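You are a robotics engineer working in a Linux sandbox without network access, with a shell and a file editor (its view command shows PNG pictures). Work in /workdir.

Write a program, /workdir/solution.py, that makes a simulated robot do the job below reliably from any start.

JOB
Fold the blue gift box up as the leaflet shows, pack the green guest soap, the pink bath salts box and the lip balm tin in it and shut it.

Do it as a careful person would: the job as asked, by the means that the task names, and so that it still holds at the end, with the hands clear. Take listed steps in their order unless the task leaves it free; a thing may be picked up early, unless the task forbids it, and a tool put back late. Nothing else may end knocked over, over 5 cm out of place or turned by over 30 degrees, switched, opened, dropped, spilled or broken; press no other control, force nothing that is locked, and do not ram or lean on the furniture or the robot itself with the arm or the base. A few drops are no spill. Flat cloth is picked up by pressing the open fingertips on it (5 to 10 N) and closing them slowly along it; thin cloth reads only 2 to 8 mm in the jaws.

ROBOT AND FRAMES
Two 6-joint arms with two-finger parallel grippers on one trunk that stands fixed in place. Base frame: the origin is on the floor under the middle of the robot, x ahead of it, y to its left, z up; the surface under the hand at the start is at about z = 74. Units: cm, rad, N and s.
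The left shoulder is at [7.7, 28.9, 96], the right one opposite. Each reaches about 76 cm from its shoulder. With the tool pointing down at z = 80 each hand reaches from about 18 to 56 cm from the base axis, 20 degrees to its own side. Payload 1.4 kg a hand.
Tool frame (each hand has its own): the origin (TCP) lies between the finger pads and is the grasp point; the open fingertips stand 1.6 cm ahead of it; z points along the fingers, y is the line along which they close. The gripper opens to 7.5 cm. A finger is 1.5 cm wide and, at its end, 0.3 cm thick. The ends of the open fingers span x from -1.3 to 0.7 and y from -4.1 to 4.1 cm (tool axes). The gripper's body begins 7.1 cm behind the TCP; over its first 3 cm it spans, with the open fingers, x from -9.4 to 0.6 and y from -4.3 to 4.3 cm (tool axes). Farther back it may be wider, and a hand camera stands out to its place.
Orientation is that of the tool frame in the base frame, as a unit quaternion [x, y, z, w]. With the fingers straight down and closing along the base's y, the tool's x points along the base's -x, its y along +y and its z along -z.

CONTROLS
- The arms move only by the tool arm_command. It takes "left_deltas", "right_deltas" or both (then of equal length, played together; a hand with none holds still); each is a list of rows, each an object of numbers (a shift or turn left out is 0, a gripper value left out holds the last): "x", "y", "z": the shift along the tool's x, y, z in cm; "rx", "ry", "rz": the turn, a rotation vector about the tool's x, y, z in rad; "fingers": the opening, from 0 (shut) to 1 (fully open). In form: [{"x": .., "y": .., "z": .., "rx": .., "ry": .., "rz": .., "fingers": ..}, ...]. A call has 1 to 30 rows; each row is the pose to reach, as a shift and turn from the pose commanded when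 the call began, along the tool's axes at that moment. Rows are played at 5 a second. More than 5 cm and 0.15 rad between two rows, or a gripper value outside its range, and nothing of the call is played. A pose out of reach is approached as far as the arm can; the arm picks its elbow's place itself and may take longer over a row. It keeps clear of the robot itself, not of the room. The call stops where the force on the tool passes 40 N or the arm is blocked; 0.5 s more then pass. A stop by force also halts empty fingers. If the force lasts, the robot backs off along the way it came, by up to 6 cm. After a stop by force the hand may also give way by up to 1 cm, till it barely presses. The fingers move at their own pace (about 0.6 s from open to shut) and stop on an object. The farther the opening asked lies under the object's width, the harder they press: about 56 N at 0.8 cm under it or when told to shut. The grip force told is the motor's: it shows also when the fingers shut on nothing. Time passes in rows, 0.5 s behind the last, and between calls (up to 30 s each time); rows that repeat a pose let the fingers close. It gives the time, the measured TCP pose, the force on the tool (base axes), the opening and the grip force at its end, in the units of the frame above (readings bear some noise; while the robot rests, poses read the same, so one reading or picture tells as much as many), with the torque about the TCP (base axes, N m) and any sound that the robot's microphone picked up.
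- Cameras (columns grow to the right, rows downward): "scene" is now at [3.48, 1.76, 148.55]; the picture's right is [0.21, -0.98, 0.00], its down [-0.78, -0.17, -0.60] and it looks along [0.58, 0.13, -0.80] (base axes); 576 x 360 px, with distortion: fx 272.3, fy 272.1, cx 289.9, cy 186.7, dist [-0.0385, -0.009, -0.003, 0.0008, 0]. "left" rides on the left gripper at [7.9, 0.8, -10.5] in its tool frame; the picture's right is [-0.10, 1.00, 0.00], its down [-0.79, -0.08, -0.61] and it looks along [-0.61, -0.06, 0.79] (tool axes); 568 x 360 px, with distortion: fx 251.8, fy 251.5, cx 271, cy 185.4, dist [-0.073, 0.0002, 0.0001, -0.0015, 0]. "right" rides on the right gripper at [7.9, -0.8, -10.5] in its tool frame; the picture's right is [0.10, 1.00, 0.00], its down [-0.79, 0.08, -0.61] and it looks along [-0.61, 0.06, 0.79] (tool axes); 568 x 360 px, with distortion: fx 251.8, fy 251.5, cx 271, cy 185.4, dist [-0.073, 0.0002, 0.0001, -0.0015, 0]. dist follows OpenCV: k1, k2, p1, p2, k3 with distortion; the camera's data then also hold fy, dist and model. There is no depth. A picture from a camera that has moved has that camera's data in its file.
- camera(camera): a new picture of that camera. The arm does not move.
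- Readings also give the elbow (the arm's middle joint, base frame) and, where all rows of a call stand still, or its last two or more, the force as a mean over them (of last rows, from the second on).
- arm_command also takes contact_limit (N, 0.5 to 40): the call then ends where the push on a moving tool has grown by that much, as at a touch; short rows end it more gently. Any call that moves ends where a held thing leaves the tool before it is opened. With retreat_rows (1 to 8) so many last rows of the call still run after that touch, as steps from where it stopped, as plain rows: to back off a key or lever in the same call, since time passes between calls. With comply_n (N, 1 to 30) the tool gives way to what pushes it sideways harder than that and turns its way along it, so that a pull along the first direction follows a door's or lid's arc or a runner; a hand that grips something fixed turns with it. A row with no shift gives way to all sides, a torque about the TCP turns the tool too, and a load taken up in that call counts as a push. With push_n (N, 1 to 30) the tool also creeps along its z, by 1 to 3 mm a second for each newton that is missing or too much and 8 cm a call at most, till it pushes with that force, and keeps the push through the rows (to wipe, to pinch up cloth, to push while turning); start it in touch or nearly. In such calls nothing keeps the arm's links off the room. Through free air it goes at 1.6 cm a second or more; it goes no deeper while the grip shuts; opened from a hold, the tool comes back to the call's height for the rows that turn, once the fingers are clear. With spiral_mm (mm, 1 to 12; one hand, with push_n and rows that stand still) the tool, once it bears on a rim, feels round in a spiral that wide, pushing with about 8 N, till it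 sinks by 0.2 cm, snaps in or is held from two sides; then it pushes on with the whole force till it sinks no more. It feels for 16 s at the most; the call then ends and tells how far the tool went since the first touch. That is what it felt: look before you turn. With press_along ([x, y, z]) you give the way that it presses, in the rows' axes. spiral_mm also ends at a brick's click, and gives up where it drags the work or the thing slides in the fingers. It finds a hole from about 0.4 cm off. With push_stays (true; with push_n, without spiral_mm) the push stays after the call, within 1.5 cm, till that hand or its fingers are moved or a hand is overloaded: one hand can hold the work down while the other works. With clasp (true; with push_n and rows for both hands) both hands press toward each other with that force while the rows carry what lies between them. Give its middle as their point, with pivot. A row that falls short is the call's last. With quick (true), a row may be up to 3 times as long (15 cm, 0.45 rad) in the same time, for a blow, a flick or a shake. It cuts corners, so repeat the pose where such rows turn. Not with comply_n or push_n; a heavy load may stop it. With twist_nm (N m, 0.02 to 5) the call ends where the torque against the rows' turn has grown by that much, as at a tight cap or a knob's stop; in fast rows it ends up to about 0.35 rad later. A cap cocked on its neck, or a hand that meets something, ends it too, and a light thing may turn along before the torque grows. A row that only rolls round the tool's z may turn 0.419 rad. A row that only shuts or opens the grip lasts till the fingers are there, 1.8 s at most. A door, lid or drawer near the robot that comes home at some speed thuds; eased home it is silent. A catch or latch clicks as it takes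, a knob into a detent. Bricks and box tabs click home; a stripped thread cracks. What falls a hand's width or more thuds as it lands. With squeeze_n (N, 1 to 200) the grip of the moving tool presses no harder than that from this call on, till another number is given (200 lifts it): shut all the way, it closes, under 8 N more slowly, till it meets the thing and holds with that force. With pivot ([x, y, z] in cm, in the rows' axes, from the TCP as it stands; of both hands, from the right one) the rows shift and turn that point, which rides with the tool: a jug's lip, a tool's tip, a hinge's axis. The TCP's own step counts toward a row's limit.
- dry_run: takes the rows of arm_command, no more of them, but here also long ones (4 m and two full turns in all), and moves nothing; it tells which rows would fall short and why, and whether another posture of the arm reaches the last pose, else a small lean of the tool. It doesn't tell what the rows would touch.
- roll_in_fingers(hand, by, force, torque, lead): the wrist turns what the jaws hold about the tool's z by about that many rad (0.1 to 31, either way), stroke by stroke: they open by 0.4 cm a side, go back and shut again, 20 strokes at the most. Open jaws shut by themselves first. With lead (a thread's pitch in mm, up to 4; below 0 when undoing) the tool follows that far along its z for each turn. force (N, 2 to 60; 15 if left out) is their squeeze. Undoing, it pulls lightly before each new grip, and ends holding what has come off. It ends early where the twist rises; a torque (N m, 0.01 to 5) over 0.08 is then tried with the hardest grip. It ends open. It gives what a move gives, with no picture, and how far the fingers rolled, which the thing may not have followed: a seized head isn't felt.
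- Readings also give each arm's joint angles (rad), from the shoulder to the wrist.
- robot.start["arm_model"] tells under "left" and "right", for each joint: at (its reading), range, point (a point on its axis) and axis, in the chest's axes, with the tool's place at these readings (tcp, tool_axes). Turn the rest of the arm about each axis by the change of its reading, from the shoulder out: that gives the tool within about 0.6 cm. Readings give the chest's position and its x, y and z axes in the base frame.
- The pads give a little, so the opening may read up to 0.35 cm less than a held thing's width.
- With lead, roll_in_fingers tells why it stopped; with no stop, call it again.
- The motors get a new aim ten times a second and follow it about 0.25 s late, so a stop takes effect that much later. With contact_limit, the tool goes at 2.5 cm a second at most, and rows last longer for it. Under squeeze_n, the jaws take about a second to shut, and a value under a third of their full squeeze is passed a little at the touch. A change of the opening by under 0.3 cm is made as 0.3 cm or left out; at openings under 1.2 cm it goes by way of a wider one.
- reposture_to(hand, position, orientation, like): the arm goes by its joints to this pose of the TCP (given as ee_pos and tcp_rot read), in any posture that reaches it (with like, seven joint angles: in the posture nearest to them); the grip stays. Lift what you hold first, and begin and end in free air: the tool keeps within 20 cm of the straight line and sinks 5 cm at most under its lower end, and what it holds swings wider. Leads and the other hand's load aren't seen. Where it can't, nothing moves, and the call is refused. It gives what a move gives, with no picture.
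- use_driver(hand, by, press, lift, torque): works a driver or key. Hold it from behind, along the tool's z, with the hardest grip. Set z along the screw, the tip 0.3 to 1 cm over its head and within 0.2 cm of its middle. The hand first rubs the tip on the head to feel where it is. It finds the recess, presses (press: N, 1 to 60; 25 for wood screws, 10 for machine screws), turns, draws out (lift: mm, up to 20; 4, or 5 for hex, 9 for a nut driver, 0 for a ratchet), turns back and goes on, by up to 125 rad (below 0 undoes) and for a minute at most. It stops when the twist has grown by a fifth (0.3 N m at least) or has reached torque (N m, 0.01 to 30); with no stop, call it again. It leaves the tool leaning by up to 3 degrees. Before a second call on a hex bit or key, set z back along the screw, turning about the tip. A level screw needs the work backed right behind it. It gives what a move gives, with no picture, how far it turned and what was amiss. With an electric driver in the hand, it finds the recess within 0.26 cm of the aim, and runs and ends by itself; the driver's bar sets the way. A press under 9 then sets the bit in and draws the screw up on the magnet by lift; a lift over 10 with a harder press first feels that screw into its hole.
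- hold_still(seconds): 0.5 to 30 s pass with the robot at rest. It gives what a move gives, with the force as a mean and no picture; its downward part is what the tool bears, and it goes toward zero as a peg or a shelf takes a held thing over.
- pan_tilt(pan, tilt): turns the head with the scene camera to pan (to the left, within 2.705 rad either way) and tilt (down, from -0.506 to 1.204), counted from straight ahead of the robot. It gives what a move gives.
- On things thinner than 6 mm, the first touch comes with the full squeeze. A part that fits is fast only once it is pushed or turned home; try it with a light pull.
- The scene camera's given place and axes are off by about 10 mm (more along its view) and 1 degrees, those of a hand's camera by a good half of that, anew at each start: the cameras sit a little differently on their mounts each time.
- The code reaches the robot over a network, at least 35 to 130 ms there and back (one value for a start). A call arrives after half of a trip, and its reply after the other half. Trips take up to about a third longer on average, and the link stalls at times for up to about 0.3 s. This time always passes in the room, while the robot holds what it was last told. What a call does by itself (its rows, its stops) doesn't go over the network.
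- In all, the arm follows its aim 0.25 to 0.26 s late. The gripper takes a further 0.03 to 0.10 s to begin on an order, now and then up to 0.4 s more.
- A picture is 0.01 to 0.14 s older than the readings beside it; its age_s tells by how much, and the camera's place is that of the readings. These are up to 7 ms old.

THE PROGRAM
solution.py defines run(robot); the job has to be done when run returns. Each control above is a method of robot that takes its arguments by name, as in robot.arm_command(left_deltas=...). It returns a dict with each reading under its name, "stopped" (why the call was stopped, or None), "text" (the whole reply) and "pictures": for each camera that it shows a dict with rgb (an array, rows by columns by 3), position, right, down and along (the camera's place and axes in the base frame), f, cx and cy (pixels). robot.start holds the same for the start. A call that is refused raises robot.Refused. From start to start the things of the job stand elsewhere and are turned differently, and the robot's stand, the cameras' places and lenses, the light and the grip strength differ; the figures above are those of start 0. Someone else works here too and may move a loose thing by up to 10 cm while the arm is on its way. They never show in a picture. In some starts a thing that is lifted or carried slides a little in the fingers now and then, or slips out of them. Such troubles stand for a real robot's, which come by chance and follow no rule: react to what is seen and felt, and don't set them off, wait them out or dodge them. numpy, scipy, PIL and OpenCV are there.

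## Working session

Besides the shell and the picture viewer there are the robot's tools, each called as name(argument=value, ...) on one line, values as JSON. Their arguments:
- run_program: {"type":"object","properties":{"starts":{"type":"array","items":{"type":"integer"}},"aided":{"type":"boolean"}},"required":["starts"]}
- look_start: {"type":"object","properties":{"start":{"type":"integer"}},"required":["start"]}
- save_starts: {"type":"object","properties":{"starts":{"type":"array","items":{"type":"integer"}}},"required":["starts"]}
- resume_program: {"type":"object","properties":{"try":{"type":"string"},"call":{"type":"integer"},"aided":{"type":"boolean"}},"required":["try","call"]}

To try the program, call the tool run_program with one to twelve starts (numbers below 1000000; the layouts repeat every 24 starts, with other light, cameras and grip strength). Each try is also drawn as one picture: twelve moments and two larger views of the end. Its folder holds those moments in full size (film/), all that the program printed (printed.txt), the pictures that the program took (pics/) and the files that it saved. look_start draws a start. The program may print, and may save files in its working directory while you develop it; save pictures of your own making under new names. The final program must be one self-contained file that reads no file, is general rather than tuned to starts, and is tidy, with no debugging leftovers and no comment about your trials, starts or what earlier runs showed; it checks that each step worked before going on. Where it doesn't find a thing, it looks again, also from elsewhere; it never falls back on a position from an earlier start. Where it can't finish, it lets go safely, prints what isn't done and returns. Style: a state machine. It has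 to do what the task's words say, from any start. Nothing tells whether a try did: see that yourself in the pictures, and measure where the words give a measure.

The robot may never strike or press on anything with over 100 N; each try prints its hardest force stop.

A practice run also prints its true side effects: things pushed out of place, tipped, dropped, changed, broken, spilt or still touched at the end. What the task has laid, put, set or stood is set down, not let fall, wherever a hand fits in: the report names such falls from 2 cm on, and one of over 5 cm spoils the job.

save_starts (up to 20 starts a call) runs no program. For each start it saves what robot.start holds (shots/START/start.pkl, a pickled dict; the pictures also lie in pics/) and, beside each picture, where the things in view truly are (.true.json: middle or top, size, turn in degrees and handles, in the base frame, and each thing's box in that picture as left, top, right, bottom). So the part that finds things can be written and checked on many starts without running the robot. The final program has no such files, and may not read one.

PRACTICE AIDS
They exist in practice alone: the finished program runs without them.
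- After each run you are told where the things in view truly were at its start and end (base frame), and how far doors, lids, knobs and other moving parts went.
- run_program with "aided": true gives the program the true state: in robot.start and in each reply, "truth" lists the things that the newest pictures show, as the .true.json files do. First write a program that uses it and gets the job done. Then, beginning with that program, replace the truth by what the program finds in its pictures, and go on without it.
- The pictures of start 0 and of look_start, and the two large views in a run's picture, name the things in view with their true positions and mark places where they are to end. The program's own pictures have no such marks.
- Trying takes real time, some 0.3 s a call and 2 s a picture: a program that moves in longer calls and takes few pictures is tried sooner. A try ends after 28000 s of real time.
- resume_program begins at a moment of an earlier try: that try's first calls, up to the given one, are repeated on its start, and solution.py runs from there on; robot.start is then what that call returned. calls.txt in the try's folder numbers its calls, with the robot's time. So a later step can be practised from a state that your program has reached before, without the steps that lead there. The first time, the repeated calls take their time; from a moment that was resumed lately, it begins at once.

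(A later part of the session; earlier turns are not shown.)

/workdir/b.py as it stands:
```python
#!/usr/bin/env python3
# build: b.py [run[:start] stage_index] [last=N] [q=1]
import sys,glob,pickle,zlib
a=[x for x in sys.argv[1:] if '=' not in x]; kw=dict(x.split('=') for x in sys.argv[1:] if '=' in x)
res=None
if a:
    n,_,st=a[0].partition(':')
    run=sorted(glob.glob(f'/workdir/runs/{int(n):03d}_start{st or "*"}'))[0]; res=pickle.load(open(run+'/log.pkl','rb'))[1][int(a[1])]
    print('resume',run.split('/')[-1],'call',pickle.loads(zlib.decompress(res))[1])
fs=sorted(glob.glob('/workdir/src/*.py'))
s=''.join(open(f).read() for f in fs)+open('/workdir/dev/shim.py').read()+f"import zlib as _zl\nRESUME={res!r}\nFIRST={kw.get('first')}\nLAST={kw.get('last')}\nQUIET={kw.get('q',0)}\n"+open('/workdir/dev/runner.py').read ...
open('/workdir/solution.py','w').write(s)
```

resume_program(try="067_start1", call=398, aided=true)

```text
start 1: the program ran to its end; ended at 948 s after 28 calls; force stops 0; side effects: none; picture: runs/069_start1/film.png
truly, at the start (base frame, cm): blue gift box middle [42.7, 20.6, 74.1], turned -27.0 degrees; green guest soap middle [36.6, -16.6, 75.4], turned 37.0 degrees; blue gift box inside top [42.8, 21.0, 74.3], turned -27.0 degrees; pink bath salts box middle [41.3, -22.8, 75.4], turned 37.0 degrees; lip balm tin middle [46.1, -29.1, 75.3], turned 37.0 degrees; blue gift box left front ear middle [27.8, 18.1, 74.1], turned to -0.0 degrees (shut 90.0, open 0.0); blue gift box front wall middle [38.6, 12.5, 74.1], turned to 0.0 degrees (shut 90.0, open 0.0); blue gift box left outer wall middle [31.0, 26.4, 74.1], turned to -0.0 degrees (shut 90.0, open 0.0); wooden gift tray middle [41.3, -22.8, 74.5], turned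 37.0 degrees; blue gift box left wall top middle [27.9, 28.0, 74.1], turned to -0.0 degrees (shut 90.0, open 0.0); blue gift box left inner wall middle [24.9, 29.5, 74.1], turned to 0.0 degrees (shut 90.0, open 0.0); blue gift box right front ear middle [49.5, 7.2, 74.1], turned to -0.0 degrees (shut 90.0, open 0.0); blue gift box left back ear middle [35.8, 34.0, 74.1], turned to 0.0 degrees (shut 90.0, open 0.0); blue gift box back wall middle [46.7, 28.7, 74.1], turned to -0.0 degrees (shut 90.0, open 0.0); blue gift box right outer wall middle [54.3, 14.8, 74.1], turned to -0.0 degrees (shut 90.0, open 0.0); blue gift box right wall top middle [57.4, 13.2, 74.1], turned to 0.0 degrees (shut 90.0, open 0.0)
truly, at the end (base frame, cm): blue gift box middle [37.3, 10.0, 74.1], turned -84.0 degrees; green guest soap middle [37.6, 15.8, 75.3], turned 8.0 degrees; blue gift box left wall top middle [36.3, 19.5, 80.5], turned to 84.8 degrees (shut 90.0, open 0.0); wooden gift tray middle [41.0, -23.1, 74.5], turned 39.0 degrees; blue gift box left outer wall middle [36.2, 19.8, 77.3], turned to 89.6 degrees (shut 90.0, open 0.0); blue gift box left inner wall middle [36.3, 19.1, 77.4], turned to 94.5 degrees (shut 90.0, open 0.0); blue gift box left lid wing middle [36.4, 18.7, 77.9], turned to 90.1 degrees (shut 90.0, open 0.0); blue gift box lid middle [37.3, 10.0, 80.2], turned to 91.1 degrees (shut 90.0, open 0.0); blue gift box front wall middle [31.3, 9.4, 77.3], turned to 89.2 degrees (shut 90.0, open 0.0); blue gift box tuck flap middle [31.6, 9.4, 77.2], turned to 88.5 degrees (shut 90.0, open 0.0); blue gift box back wall middle [43.1, 10.6, 77.3], turned to 91.2 degrees (shut 90.0, open 0.0); blue gift box right wall top middle [38.2, 0.6, 80.5], turned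 to 89.1 degrees (shut 90.0, open 0.0); blue gift box right outer wall middle [38.3, 0.2, 77.3], turned to 89.6 degrees (shut 90.0, open 0.0); blue gift box right inner wall middle [38.2, 0.9, 77.4], turned to 90.2 degrees (shut 90.0, open 0.0)
truly, parts that move: blue gift box left front ear turns from 90 (shut) to 0 (open) degrees: -0 at the start, -0 to -0 on the way, -0 at the end; blue gift box front wall turns from 90 (shut) to 0 (open) degrees: 0 at the start, 0 to 90.7 on the way, 89.2 at the end; blue gift box left outer wall turns from 90 (shut) to 0 (open) degrees: -0 at the start, -0 to 89.6 on the way, 89.6 at the end; blue gift box left wall top turns from 90 (shut) to 0 (open) degrees: -0 at the start, -0 to 84.8 on the way, 84.8 at the end; blue gift box left inner wall turns from 90 (shut) to 0 (open) degrees: 0 at the start, 0 to 94.7 on the way, 94.5 at the end; blue gift box right front ear turns from 90 (shut) to 0 (open) degrees: -0 at the start, -0 to -0 on the way, -0 at the end; blue gift box left back ear turns from 90 (shut) to 0 (open) degrees: 0 at the start, 0 to 0 on the way, 0 at the end; blue gift box back wall turns from 90 (shut) to 0 (open) degrees: -0 at the start, -0 to 91.2 on the way, 91.2 at the end
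## 29 shut call 398
401 stop [-0.12  6.15 -0.38] back=91 lid=18 Lin=95 Rin=90 Lout=90 Rout=90 Ltop=85 Rtop=89 front=91 Lwing=90 Rwing=88 (37.4, 10.3, -83.0, 0)
404 shut 35 76 [0.82 0.25] [ 0.65  0.92 13.06] tuck=82 lid=34 
405 shut 44 84 [0.78 0.23] [ 0.64  0.17 11.59] tuck=89 lid=44 
406 shut 49 95 [0.62 0.32] [ 0.8  -0.39 11.14] tuck=98 lid=51 
407 shut 52 106 [0.01 0.07] [ 0.83 -0.36 11.13] tuck=110 lid=54 (38.0, 10.4, -83.0, 0)
408 shut 53 114 [0.1  0.15] [ 0.81 -0.51 10.93] tuck=117 lid=56 
409 shut 55 117 [0.18 0.17] [ 0.89 -0.58 10.74] lid=58 
410 shut 61 117 [-0.15  0.05] [ 0.94 -0.74 10.21] tuck=121 lid=62 
411 shut 67 116 [-0.42 -0.35] [ 0.94 -0.74  9.75] tuck=123 lid=65 
412 shut 72 112 [-0.23 -0.16] [ 0.93 -0.85  8.88] tuck=118 lid=71 
413 over [ 1.07 -2.04  7.78] tuck=98 lid=80 (37.3, 10.0, -84.0, 0)
415 pressed [ 1.49 -3.19  6.14] tuck=88 lid=91 
## 30 inspect call 420
422 seen 214 0.01 err(-0.6 -0.1 -0.2)  
426 seen 228 0.01 err(-0.6 -0.1 -0.2)  
ALL DONE
```

```bash
cd /workdir && python3 - <<'EOF'
import glob
from PIL import Image
fs=[sorted(glob.glob(f'runs/{n}_start1/pics/*right.png'))[-1] for n in('068','069')]
M=Image.new('RGB',(1136,360))
for i,f in enumerate(fs): M.paste(Image.open(f).rotate(180),(568*i,0))
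M.save('/tmp/m.png')
EOF
```

```text
(no output)
```

View /tmp/m.png

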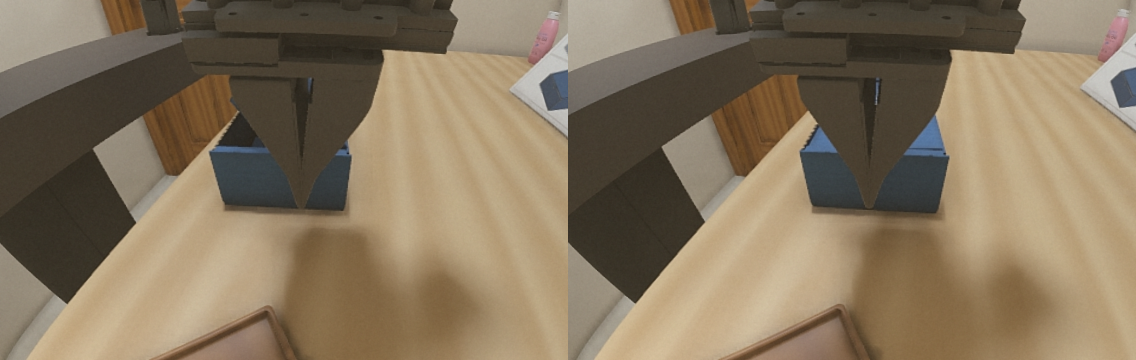

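```bash
cd /workdir && ls && wc -l src/*.py dev/*.py b.py && cat src/a_head.py src/b_arm.py
```

```text
b.py
chk.sh
dev
e.sh
m.py
mont.py
old
p.sh
pics
runs
shots
solution.py
src
start0
tab.py
    61 src/a_head.py
   156 src/b_arm.py
    91 src/c_card.py
   221 src/d_sight.py
    60 src/e_route.py
   133 src/f_fold.py
   597 src/g_job.py
    20 dev/L.py
    13 dev/cam.py
    10 dev/ed.py
    22 dev/exp_cal.py
    29 dev/exp_drag.py
    40 dev/fake.py
    12 dev/ff.py
    25 dev/fitk.py
    75 dev/geo.py
    26 dev/kin.py
    31 dev/lib0.py
   113 dev/lib1.py
    19 dev/near.py
    10 dev/ov.py
    41 dev/reach.py
    21 dev/runner.py
    14 dev/sh.py
    57 dev/shim.py
    14 dev/st.py
    28 dev/tr.py
    12 b.py
  1951 total
"""Fold the blue gift box, pack the three gifts in it and shut it.

Box frame: X to the right, Y toward the lid, z up from the table, origin in the middle of the box's floor.
Work on a side is written for the right side and mirrored for the left one (side = RIGHT or LEFT).
"""
import re
from collections import namedtuple
from itertools import product

import cv2
import numpy as np
from scipy.optimize import least_squares
from scipy.spatial.transform import Rotation

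TABLE = 74.0
RIGHT, LEFT = 1, -1
HAND = {RIGHT: 'right', LEFT: 'left'}
FULL_GAP = 7.5
EX, EY, EZ = np.eye(3)
TCP = np.zeros(3)


class Failed(Exception):
    """A step did not work."""


def check(good, trouble):
    if not good:
        raise Failed(trouble)


def vec(*parts):
    return np.array(parts, float)


def unit(degrees):
    return vec(np.cos(np.radians(degrees)), np.sin(np.radians(degrees)))


def bearing(way):
    return np.degrees(np.arctan2(way[1], way[0]))


def turn(axis, degrees):
    return cv2.Rodrigues(np.radians(degrees) * np.asarray(axis, float))[0]


def spin_between(first, second):
    """The rotation vector from one set of axes to another, in the first one's axes."""
    return Rotation.from_matrix(first.T @ second).as_rotvec()


def nudged(place, axes, change):
    """A pose shifted (cm) and turned (degrees) along its own axes."""
    return place + axes @ change[:3], axes @ turn(change[3:], 1)


def wrap(degrees):
    return (degrees + 180) % 360 - 180


# ---------------------------------------------------------------- arms

JOINT_LOW = vec(-2.583, -1.536, 0.45, -1.536, 0.035, -2.059)
JOINT_HIGH = vec(3.019, 2.059, 3.054, 1.536, 3.107, 2.059)
JOINT_STIFFNESS = vec(80, 80, 80, 10, 10, 10)
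JOINT_DRAG = vec(3, 7, 5, 4, 4, 4) / 1000  # rad that friction keeps a joint behind its command
UPPER_ARM, FOREARM, FOREARM_RISE, WRIST, HAND_LENGTH, HAND_OFFSET = 26.4, 24.5, 6.0, 7.4, 16.63, 4.4
LONGEST_SPAN = 51.25
MOST_GIVE = 14.0  # an arm that trails its command much farther counts as blocked
SHOULDER = {'left': vec(6, 30, 96), 'right': vec(6, -30, 96)}
Aim = namedtuple('Aim', 'place axes gap')


def solve_arm(hand, place, axes):
    """The joint angles that come nearest to this pose of the TCP, and by how much the arm is too short for it."""
    s = 1 if hand == 'left' else -1
    wrist = place - HAND_LENGTH * axes[:, 2] - HAND_OFFSET * axes[:, 0] - SHOULDER[hand]
    swing = np.arctan2(wrist[1], wrist[0])
    local = turn(EZ, -np.degrees(swing)) @ axes
    yaw, pitch = np.arcsin(np.clip(local[1, 2], -1, 1)), np.arctan2(-local[2, 2], local[0, 2])
    out, up = np.hypot(*wrist[:2]) - 2 - WRIST * np.cos(pitch), wrist[2] + WRIST * np.sin(pitch)
    lower, slope, lack = np.hypot(FOREARM, FOREARM_RISE), np.arctan2(up, out), np.hypot(out, up) - LONGEST_SPAN
    span = LONGEST_SPAN + min(lack, 0)
    first = slope + np.arccos((UPPER_ARM ** 2 + span ** 2 - lower ** 2) / (2 * UPPER_ARM * span))
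    second = np.arctan2(span * np.sin(slope) - UPPER_ARM * np.sin(first), span * np.cos(slope) - UPPER_ARM * np.cos(first))
    second -= np.arctan2(FOREARM_RISE, FOREARM)
    rest = (turn(EY, np.degrees(pitch)) @ turn(EZ, np.degrees(yaw))).T @ local
    roll = np.arctan2(rest[2, 1], rest[1, 1])
    return vec(-s * swing, np.pi / 2 - first, first - second, pitch + second, np.pi / 2 + s * yaw, -s * roll), lack


def joints_for(hand, place, axes):
    return solve_arm(hand, place, axes)[0]


def arm_shape(hand, q):
    """The TCP's place and axes at these joint angles, and each joint's place and axis."""
    s = 1 if hand == 'left' else -1
    plane, root = turn(EZ, np.degrees(-s * q[0])), SHOULDER[hand]
    first, second = np.pi / 2 - q[1], np.pi / 2 - q[1] - q[2]
    pitch = q[3] - second

    def along(slope):
        return plane @ vec(np.cos(slope), 0, np.sin(slope))

    shoulder = root + 2 * along(0)
    elbow = shoulder + UPPER_ARM * along(first)
    knuckle = elbow + FOREARM * along(second) + FOREARM_RISE * along(second + np.pi / 2)
    wrist = knuckle + WRIST * along(-pitch)
    pitched = plane @ turn(EY, np.degrees(pitch))
    yawed = pitched @ turn(EZ, np.degrees(s * (q[4] - np.pi / 2)))
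    axes = yawed @ turn(EX, np.degrees(-s * q[5])) @ turn(EY, 90)
    place = wrist + HAND_LENGTH * axes[:, 2] + HAND_OFFSET * axes[:, 0]
    spins = [-s * EZ, plane[:, 1], plane[:, 1], plane[:, 1], s * pitched[:, 2], -s * yawed[:, 0]]
    return place, axes, np.array([root, shoulder, elbow, knuckle, wrist, wrist]), np.array(spins)


def within_reach(hand, place, axes, spare=1.0):
    """Whether the arm gets to this pose with `spare` cm to go and no joint at its end."""
    q, lack = solve_arm(hand, place, axes)
    return lack < -spare and min((q - JOINT_LOW).min(), (JOINT_HIGH - q).min()) > .06


def under_load(hand, place, axes, force, at):
    """The pose to command so that the soft arm rests at this pose while its point `at` pushes with `force`, or with
    less where the arm would give way too far."""
    if not np.any(force):
        return place, axes
    q = joints_for(hand, place, axes)
    _, _, points, spins = arm_shape(hand, q)
    bend = np.cross(spins, (at - points) / 100) @ force / JOINT_STIFFNESS
    give = np.linalg.norm(arm_shape(hand, q + bend)[0] - place)
    return arm_shape(hand, q + bend * min(1, MOST_GIVE / give))[:2]


def attitude(camera, nod=0.0, tilt=0.0):
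    """Tool axes with the fingers down and the camera toward this heading; nod swings the fingertips away from the
    camera's side, tilt swings them to the left of that heading."""
    return turn(EZ, camera) @ turn(EX, tilt) @ turn(EY, nod) @ np.diag([1.0, -1, -1])


class Arms:
    """Moves both arms by true poses in the base frame and keeps track of what was last commanded."""

    def __init__(self, robot):
        self.robot, self.last = robot, robot.start
        self.zero = {hand: np.zeros(6) for hand in HAND.values()}  # true joint angles less their readings
        self.aim, self.sent, self.lead = {}, {}, {}
        for hand in HAND.values():
            self.start_anew(hand, self.gap(hand))

    def start_anew(self, hand, gap):
        """Takes the measured pose as the commanded one."""
        self.aim[hand], self.sent[hand], self.lead[hand] = Aim(*self.pose(hand), gap), self.reading(hand), np.zeros(6)

    def reading(self, hand):
        return np.array(self.last[hand + '_ee_pos'], float), Rotation.from_quat(self.last[hand + '_tcp_rot']).as_matrix()

    def pose(self, hand):
        return arm_shape(hand, joints_for(hand, *self.reading(hand)) + self.zero[hand])[:2]

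    def gap(self, hand):
        return float(self.last[hand + '_finger_gap'])

    def wait(self, seconds):
        self.last = self.robot.hold_still(seconds=seconds)

    def steps(self, hand, aims, step):
        """The aims with so many poses between them that no row is longer than step."""
        rows, before = [], self.aim[hand]
        for aim in aims:
            spin = spin_between(before.axes, aim.axes)
            count = 1 + int(max(np.linalg.norm(aim.place - before.place) / min(3.3, step),
                                np.linalg.norm(spin) / min(.09, step / 12)))
            for part in np.arange(1, count + 1) / count:
                rows.append(Aim(before.place + part * (aim.place - before.place), before.axes @ turn(spin, np.degrees(part)),
                                before.gap + part * (aim.gap - before.gap)))
            before = aim
        return rows

    def move(self, paths, step=4.0, **options):
        """Plays {hand: [aims]} and raises Failed where the arms are stopped."""
        rows = {hand: self.steps(hand, aims, step) for hand, aims in paths.items()}
        count = max(map(len, rows.values()))
        for first in range(0, count, 30):
            deltas = {}
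            for hand, aims in rows.items():
                part = [aims[min(i, len(aims) - 1)] for i in range(first, min(count, first + 30))]
                start = self.sent[hand]
                deltas[hand + '_deltas'] = [self.row(start, self.send(hand, aim), aim.gap) for aim in part]
            self.last = self.robot.arm_command(**deltas, **options)
            stop, held = self.last['stopped'], {hand: [aim] for hand, aim in self.aim.items() if hand not in rows}
            for hand in HAND.values():
                if stop or any(key.startswith(hand + ' hand out of reach') for key in self.last):
                    self.start_anew(hand, self.aim[hand].gap)
            if stop:
                check('left the tool' in stop, stop)
                if held:
                    self.move(held, 2)
                done = first + int(re.search(r'\d+', stop).group())
                return self.move({hand: aims[done:] or aims[-1:] for hand, aims in rows.items()}, step, **options)

    def send(self, hand, aim):
        """Takes the aim as the next one and gives the pose to command: each joint a little ahead, against its friction."""
        before, q = joints_for(hand, *self.aim[hand][:2]), joints_for(hand, *aim[:2])
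        self.lead[hand] = np.clip(self.lead[hand] + 1.5 * (q - before), -JOINT_DRAG, JOINT_DRAG)
        q = np.clip(q + self.lead[hand] - self.zero[hand], JOINT_LOW + .02, JOINT_HIGH - .02)
        self.aim[hand], self.sent[hand] = aim, arm_shape(hand, q)[:2]
        return self.sent[hand]

    @staticmethod
    def row(start, pose, gap):
        values = (*start[1].T @ (pose[0] - start[0]), *spin_between(start[1], pose[1]), np.clip(gap / FULL_GAP, 0, 1))
        return dict(zip(('x', 'y', 'z', 'rx', 'ry', 'rz', 'fingers'), map(float, values)))
```

```bash
cd /workdir && cat src/c_card.py src/d_sight.py
```

```text
# ---------------------------------------------------------------- the card

CARD = 0.3
Panel = namedtuple('Panel', 'parent hinge axis outline')


def oblong(left, right, front, back):
    return [(left, front), (right, front), (right, back), (left, back)]


def whole(half):
    """The outline whose right half is given."""
    return half + [(-x, y) for x, y in half[::-1]]


def cut_blank():
    ear = [(9.5, 6.2), (14.6, 6.2), (15.0, 6.6), (15.0, 10.35), (12.6, 11.72), (9.5, 11.9)]
    wing = [(8.68, 12.45), (9.6, 12.6), (11.15, 13.5), (12.7, 15.2), (14.13, 17.3), (14.13, 21.1), (8.68, 23.0)]
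    panels = {'floor': Panel(None, None, None, oblong(-9.83, 9.83, -5.9, 5.9)),
              'front': Panel('floor', (0, -5.9), -EX, oblong(-9.5, 9.5, -12.17, -5.9)),
              'back': Panel('floor', (0, 5.9), EX, oblong(-9.5, 9.5, 5.9, 12.19)),
              'lid': Panel('back', (0, 12.19), EX, oblong(-8.68, 8.68, 12.19, 23.68)),
              'tuck': Panel('lid', (0, 23.68), EX, whole([(8.3, 23.68), (8.25, 27.3), (7.9, 28.4), (7.1, 29.15), (6.1, 29.42)]))}
    for side, name in HAND.items():
        for part, parent, hinge, outline in (
                ('front ear', 'front', 9.5, [(x, -y) for x, y in ear]),
                ('back ear', 'back', 9.5, ear),
                ('outer wall', 'floor', 9.83, oblong(9.83, 16.13, -6, 6)),
                ('wall top', name + ' outer wall', 16.13, oblong(16.13, 16.79, -5.6, 5.6)),
                ('inner wall', name + ' wall top', 16.79, [(16.79, -5.6), (22.9, -5.3), (22.9, 5.3), (16.79, 5.6)]),
                ('wing', 'lid', 8.68, wing)):
            panels[f'{name} {part}'] = Panel(parent, (side * hinge, 0), -side * EY, [(side * x, y) for x, y in outline])
    return panels


PANELS = cut_blank()


def rim(outline, spacing=.5):
    """Points round a panel's upper and lower edge, and the edge's direction at each."""
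    points, ways = [], []
    for a, b in zip(np.array(outline), np.roll(outline, -1, 0)):
        count = int(np.linalg.norm(b - a) / spacing) + 1
        for part in (np.arange(count) + .5) / count:
            points += [(*(a + part * (b - a)), z) for z in (0, CARD)]
            ways += 2 * [(*(b - a) / np.linalg.norm(b - a), 0)]
    return np.array(points), np.array(ways)


RIMS = {name: rim(panel.outline) for name, panel in PANELS.items()}


class Box:
    """Where the card lies and how far (degrees) its creases are folded."""

    def __init__(self, x, y, yaw, folds=()):
        self.x, self.y, self.yaw, self.folds = x, y, yaw, dict(folds)

    @property
    def origin(self):
        return vec(self.x, self.y, TABLE)

    @property
    def axes(self):
        return turn(EZ, self.yaw)

    def point(self, x, y, z=0.0):
        return self.origin + self.axes @ vec(x, y, z)

    def folded(self, folds):
        return Box(self.x, self.y, self.yaw, {**self.folds, **folds})

    def panels(self):
        """Each panel's rotation and shift from the flat blank's own frame into the base frame."""
        placed = {None: (self.axes, self.origin)}
        for name, panel in PANELS.items():
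            spin, shift = placed[panel.parent]
            if self.folds.get(name):
                fold, hinge = turn(panel.axis, self.folds[name]), vec(*panel.hinge, CARD / 2)
                spin, shift = spin @ fold, shift + spin @ (hinge - fold @ hinge)
            placed[name] = spin, shift
        return {name: placed[name] for name in PANELS}

    def rims(self, ahead=0.0):
        """Each panel's rim points in the base frame, moved along their edge by `ahead`."""
        return [(RIMS[name][0] + ahead * RIMS[name][1]) @ spin.T + shift for name, (spin, shift) in self.panels().items()]

    def rim(self, ahead=0.0):
        return np.concatenate(self.rims(ahead))


# ---------------------------------------------------------------- sight

# Colours as log(green / red) and log(blue / green), less those of the lit table.
TONES = {'wood': (0, 0), 'shade': (-.11, -.08), 'grey': (.12, .2), 'card': (.35, .47),
         'soap': (.25, -.1), 'salts': (-.2, .25), 'tin': (.03, -.45)}
GIFT_SIZE = {'tin': (3.4, 3.4), 'soap': (7.2, 5.0), 'salts': (8.2, 5.0)}  # of the coloured patch seen from above
GRID_STEP, GRID_CORNER = .2, vec(14, -54)
GRID = np.stack(np.meshgrid(np.arange(GRID_CORNER[0], 80, GRID_STEP), np.arange(GRID_CORNER[1], 48, GRID_STEP)), -1)
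Gift = namedtuple('Gift', 'place heading')


class View:
    """A picture, its camera and its colours."""

    def __init__(self, picture, correction=np.zeros(6)):
        self.given = np.array(picture['position'], float), np.array([picture[k] for k in ('right', 'down', 'along')], float).T
        self.pose = nudged(*self.given, correction)
        self.focal, self.centre = vec(picture['f'], picture['fy']), vec(picture['cx'], picture['cy'])
        self.dist = np.array(picture['dist'], float)
        rgb = cv2.GaussianBlur(np.asarray(picture['rgb'], np.float32), (0, 0), .6) + 5
        colour = np.dstack([np.diff(np.log(rgb)), rgb.sum(2)])
        table = self.from_above(colour, 0)[::5, 100::5].reshape(-1, 3)
        table = table[(table[:, 0] + table[:, 1] < -.22) & (table[:, 2] > 350)]
        wood = np.median(table, 0) if len(table) > 50 else np.float32([-.15, -.25, 480])
        self.tone, self.light = colour[..., :2] - wood[:2], colour[..., 2] / wood[2]
        self.blue = self.tone.sum(2) / sum(TONES['card'])  # 0 on lit wood, 1 on lit card
        self.bare = self.blue - .2 * self.light + .03  # below 0 on wood, lit or in shade
        _, patch, stats, _ = cv2.connectedComponentsWithStats((self.bare < 0).astype(np.uint8))
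        self.bare[(patch > 0) & (stats[patch, cv2.CC_STAT_AREA] < 900)] = 0  # gifts in the box are no wood

    def hide_fingers(self):
        """Leaves out the part of a hand camera's picture that its own shut fingers fill."""
        rows, columns = np.indices(self.blue.shape)
        fingers = np.abs(columns - self.centre[0]) < .85 * (rows - self.centre[1] + 50)
        self.blue[fingers] = self.bare[fingers] = np.nan

    def pixels(self, points, pose=None):
        place, axes = pose or self.pose
        local = (points - place) @ axes
        x, y = np.moveaxis(local[..., :2] / np.maximum(local[..., 2:], 1), -1, 0)
        k1, k2, p1, p2, k3 = self.dist
        r = np.minimum(x * x + y * y, 2.5)
        gain = 1 + r * (k1 + r * (k2 + r * k3))
        bent = x * gain + 2 * p1 * x * y + p2 * (r + 2 * x * x), y * gain + 2 * p2 * x * y + p1 * (r + 2 * y * y)
        return np.stack(bent, -1) * self.focal + self.centre

    @staticmethod
    def at(image, pixels):
        """The image's values at these pixels (rows by columns by 2); NaN outside the picture."""
        return cv2.remap(image, pixels.astype(np.float32), None, cv2.INTER_LINEAR, borderValue=(np.nan,) * 3)

    def from_above(self, image, height):
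        """The image laid on GRID at this height over the table."""
        return self.at(image, self.pixels(np.dstack([GRID, np.full(GRID.shape[:2], TABLE + height)])))

    def coloured(self, name, height):
        """The cells of GRID that show this colour."""
        apart = np.linalg.norm(self.from_above(self.tone, height)[:, :, None] - np.float32(list(TONES.values())), axis=3)
        return (apart.argmin(2) == list(TONES).index(name)) & np.isfinite(apart[..., 0])

    def paint(self, box, zoom=1):
        """The mask of the pixels that the card would cover."""
        mask = np.zeros(np.multiply(self.blue.shape, zoom), np.uint8)
        for name, (spin, shift) in box.panels().items():
            corners = np.array([(*corner, z) for corner in PANELS[name].outline for z in (0, CARD)])
            points = self.pixels(np.vstack([corners, RIMS[name][0]]) @ spin.T + shift)
            hull = cv2.convexHull(np.round(16 * np.clip((points + .5) * zoom - .5, -2e4, 2e4)).astype(np.int32))
            cv2.fillConvexPoly(mask, hull, 1, shift=4)
        return mask

    def evidence(self):
        """1 where the picture shows card, -1 where it shows wood, else 0."""
        return (self.blue > .62).astype(np.float32) - (self.bare < 0)

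    def edges(self, box, reach):
        """For rim points on the card's outline: their index, the nearest pixel within reach where card meets bare
        wood, and the outline's outward normal there."""
        points = self.pixels(box.rim())
        along = self.pixels(box.rim(.05)) - points
        normals = along[:, ::-1] * (1, -1) / (np.linalg.norm(along, axis=1, keepdims=True) + 1e-9)
        probes = points[:, None] + vec(-2, -.4, .4, 2)[:, None] * normals[:, None]
        free = self.at(self.paint(box, 4).astype(np.float32), (probes + .5) * 4 - .5) < .5
        behind, before = free[:, :2].all(1), free[:, 2:].all(1)
        normals *= np.where(before, 1, -1)[:, None]
        steps = np.arange(-reach - 3, reach + 3.6, .5)
        line = points[:, None] + steps[:, None] * normals[:, None]
        profile = self.at(self.blue, line)
        inner, outer = profile[:, :-13], profile[:, 12:-1]
        here, beyond = profile[:, 6:-7] - (inner + outer) / 2, profile[:, 7:-6] - (inner + outer) / 2
        crossing = (here >= 0) & (beyond < 0) & (inner > .55) & (self.at(self.bare, line)[:, 12:-1] < 0)
        offset = np.where(crossing, steps[6:-7] + .5 * here / np.maximum(here - beyond, 1e-6), np.inf)
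        offset = offset[np.arange(len(points)), np.abs(offset).argmin(1)]
        index = np.flatnonzero((behind != before) & np.isfinite(offset))
        return index, points[index] + offset[index, None] * normals[index], normals[index]

    def fit(self, scene, spread, reaches):
        """Finds the change, of about this spread, for which scene(change) gives the box and the camera's pose that
        suit the picture's edges best. Gives it with the number of edge points that then lie on the outline."""
        change, hits = np.zeros(len(spread)), 0
        for reach in reaches:
            box, self.pose = scene(change)
            index, found, normals = self.edges(box, reach)

            def misses(trial):
                moved, pose = scene(trial)
                apart = ((self.pixels(moved.rim()[index], pose) - found) * normals).sum(1)
                return np.r_[apart / max(.5, reach / 5), np.repeat(trial / spread / 3, 20)]

            result = least_squares(misses, change, loss='cauchy', x_scale=spread, ftol=1e-3, max_nfev=12)
            change, hits = result.x, int((np.abs(result.fun[:len(index)]) < 2).sum())
        self.pose = scene(change)[1]
        return change, hits

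    def fit_camera(self, box, reaches):
        """Puts the camera where it must have been to see the box so."""
        start = self.pose
        return self.fit(lambda change: (box, nudged(*start, change)), np.full(6, 3.0), reaches)[1]

    def fit_box(self, box, reaches=(6, 3, 2)):
        """The box nearby, with its creases about as given, that suits the picture."""
        names, pose = list(box.folds), self.pose

        def scene(change):
            return Box(*vec(box.x, box.y, box.yaw) + change[:3], zip(names, list(box.folds.values()) + change[3:])), pose

        change, hits = self.fit(scene, vec(3, 3, 8, *[4] * len(names)), reaches)
        return scene(change)[0], hits

    def clash(self, box):
        """The share of the pixels under the box that show bare wood."""
        return float((self.bare[self.paint(box) > 0] < 0).mean())

    def find_camera(self, box):
        """Puts a hand's camera where it must have been to see the box so; tells whether that is sure."""
        scores = cv2.matchTemplate(np.pad(self.evidence(), 60), self.paint(box).astype(np.float32), cv2.TM_CCORR)
        across, down = np.degrees((vec(*cv2.minMaxLoc(scores)[3]) - 60) / self.focal)
        self.pose = nudged(*self.pose, vec(0, 0, 0, down, -across, 0))
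        return self.fit_camera(box, (20, 10, 5, 2)) > 70 and self.clash(box) < .03

    def search_box(self, box, turns):
        """Tries the box all over the picture with these changes of its yaw and gives the best."""
        evidence, best = self.evidence(), (-np.inf, box)
        middle = self.pixels(box.origin)
        stretch = np.array([self.pixels(box.origin + way) - middle for way in (EX, EY)]).T
        for change in turns:
            mask = self.paint(Box(box.x, box.y, box.yaw + change, box.folds))
            left, top, width, height = cv2.boundingRect(mask)
            scores = cv2.matchTemplate(evidence, mask[top:top + height, left:left + width].astype(np.float32), cv2.TM_CCORR)
            _, score, _, corner = cv2.minMaxLoc(scores)
            if score > best[0]:
                shift = np.linalg.solve(stretch, vec(*corner) - (left, top))
                best = score, Box(box.x + shift[0], box.y + shift[1], wrap(box.yaw + change), box.folds)
        return best[1]

    def fold_of(self, box, name, angles):
        """Which of these angles of a crease suits the picture best; in doubt, the one nearest to the box's own."""
        evidence = self.evidence()
        scores = [evidence[self.paint(box.folded({name: angle})) > 0].sum() - .25 * abs(angle - box.folds.get(name, 0))
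                  for angle in angles]
        return angles[int(np.argmax(scores))]

    def gift(self, name):
        """Where this gift lies and the heading of its length, or None."""
        mask = self.coloured(name, 2.3 if name == 'tin' else 1.6).astype(np.uint8)
        mask = cv2.morphologyEx(cv2.morphologyEx(mask, cv2.MORPH_CLOSE, np.ones((5, 5))), cv2.MORPH_OPEN, np.ones((3, 3)))
        best = 3.0, None
        for contour in cv2.findContours(mask, cv2.RETR_EXTERNAL, cv2.CHAIN_APPROX_SIMPLE)[0]:
            middle, sides, heading = cv2.minAreaRect(contour)
            misfit = np.abs(GRID_STEP * np.sort(sides)[::-1] - GIFT_SIZE[name]).sum()
            if misfit < best[0]:
                best = misfit, Gift(GRID_CORNER + GRID_STEP * vec(*middle), heading + 90 * (sides[0] < sides[1]))
        return best[1]

    def table_edge(self):
        """The x of the table's front edge."""
        top = (np.abs(self.from_above(self.blue, 0)) < .16) & (self.from_above(self.light, 0) > .8)
        top |= self.from_above(self.blue, 0) > .62
        share = top[(GRID[:, 0, 1] > -22) & (GRID[:, 0, 1] < 26)].mean(0)
        return GRID[0, np.argmax(np.convolve(share, np.ones(15) / 15, 'same') > .5), 0]

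    def room(self, edge):
        """For each cell of GRID, how far it is from the tray with the gifts and from the things at the back."""
        light, blue = self.from_above(self.light, .8), self.from_above(self.blue, .8)
        gifts = np.any([self.coloured(name, .8) for name in GIFT_SIZE], axis=0)
        back = GRID[..., 0] > edge + 51
        mask = (((light < .8) & (blue < .15)) | gifts) & (GRID[..., 0] > edge + .5) & ~back
        mask = cv2.morphologyEx(mask.astype(np.uint8), cv2.MORPH_CLOSE, np.ones((5, 5)))
        taken = back.astype(np.uint8)
        for contour in cv2.findContours(cv2.morphologyEx(mask, cv2.MORPH_OPEN, np.ones((7, 7))), cv2.RETR_EXTERNAL,
                                        cv2.CHAIN_APPROX_SIMPLE)[0]:
            patch = cv2.drawContours(np.zeros_like(taken), [contour], 0, 1, cv2.FILLED)
            if gifts[patch > 0].sum() > 100:
                taken |= patch
        return GRID_STEP * (cv2.distanceTransform(1 - taken, cv2.DIST_L2, 5) - cv2.distanceTransform(taken, cv2.DIST_L2, 5))


def calibrate(sightings):
    """Finds the joints' zero errors from where the hands' cameras truly were, as told by the flat blank.

    A sighting is (hand, joint readings, the camera's given pose in the tool frame, its pose in the box's frame).
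    Gives each hand's zero errors and camera correction, and where the blank lies."""
    usual = vec(.8, .6, 1.2, 2.5, 1.5, 1.8, .35, .35, 1, .45, .25, .2)

    def unpack(values):
        return {'left': values[:12], 'right': values[12:24]}, Box(*values[24:])

    def misses(values):
        errors, box = unpack(values)
        rows = [own / usual for own in errors.values()]
        for hand, joints, mount, seen in sightings:
            place, axes = arm_shape(hand, joints + np.radians(errors[hand][:6]))[:2]
            place, axes = nudged(place + axes @ mount[0], axes @ mount[1], errors[hand][6:])
            rows += [(place - box.point(*seen[0])) / .12, np.degrees(spin_between(axes, box.axes @ seen[1])) / .24]
        return np.concatenate(rows)

    result = least_squares(misses, np.r_[np.zeros(24), 40, 12, -90], loss='soft_l1', f_scale=1.5, ftol=1e-5)
    note('calibration', np.abs(result.fun[24:]).reshape(-1, 6).max(1).round(1))
    errors, box = unpack(result.x)
    return {hand: np.radians(own[:6]) for hand, own in errors.items()}, {hand: own[6:] for hand, own in errors.items()}, box
```

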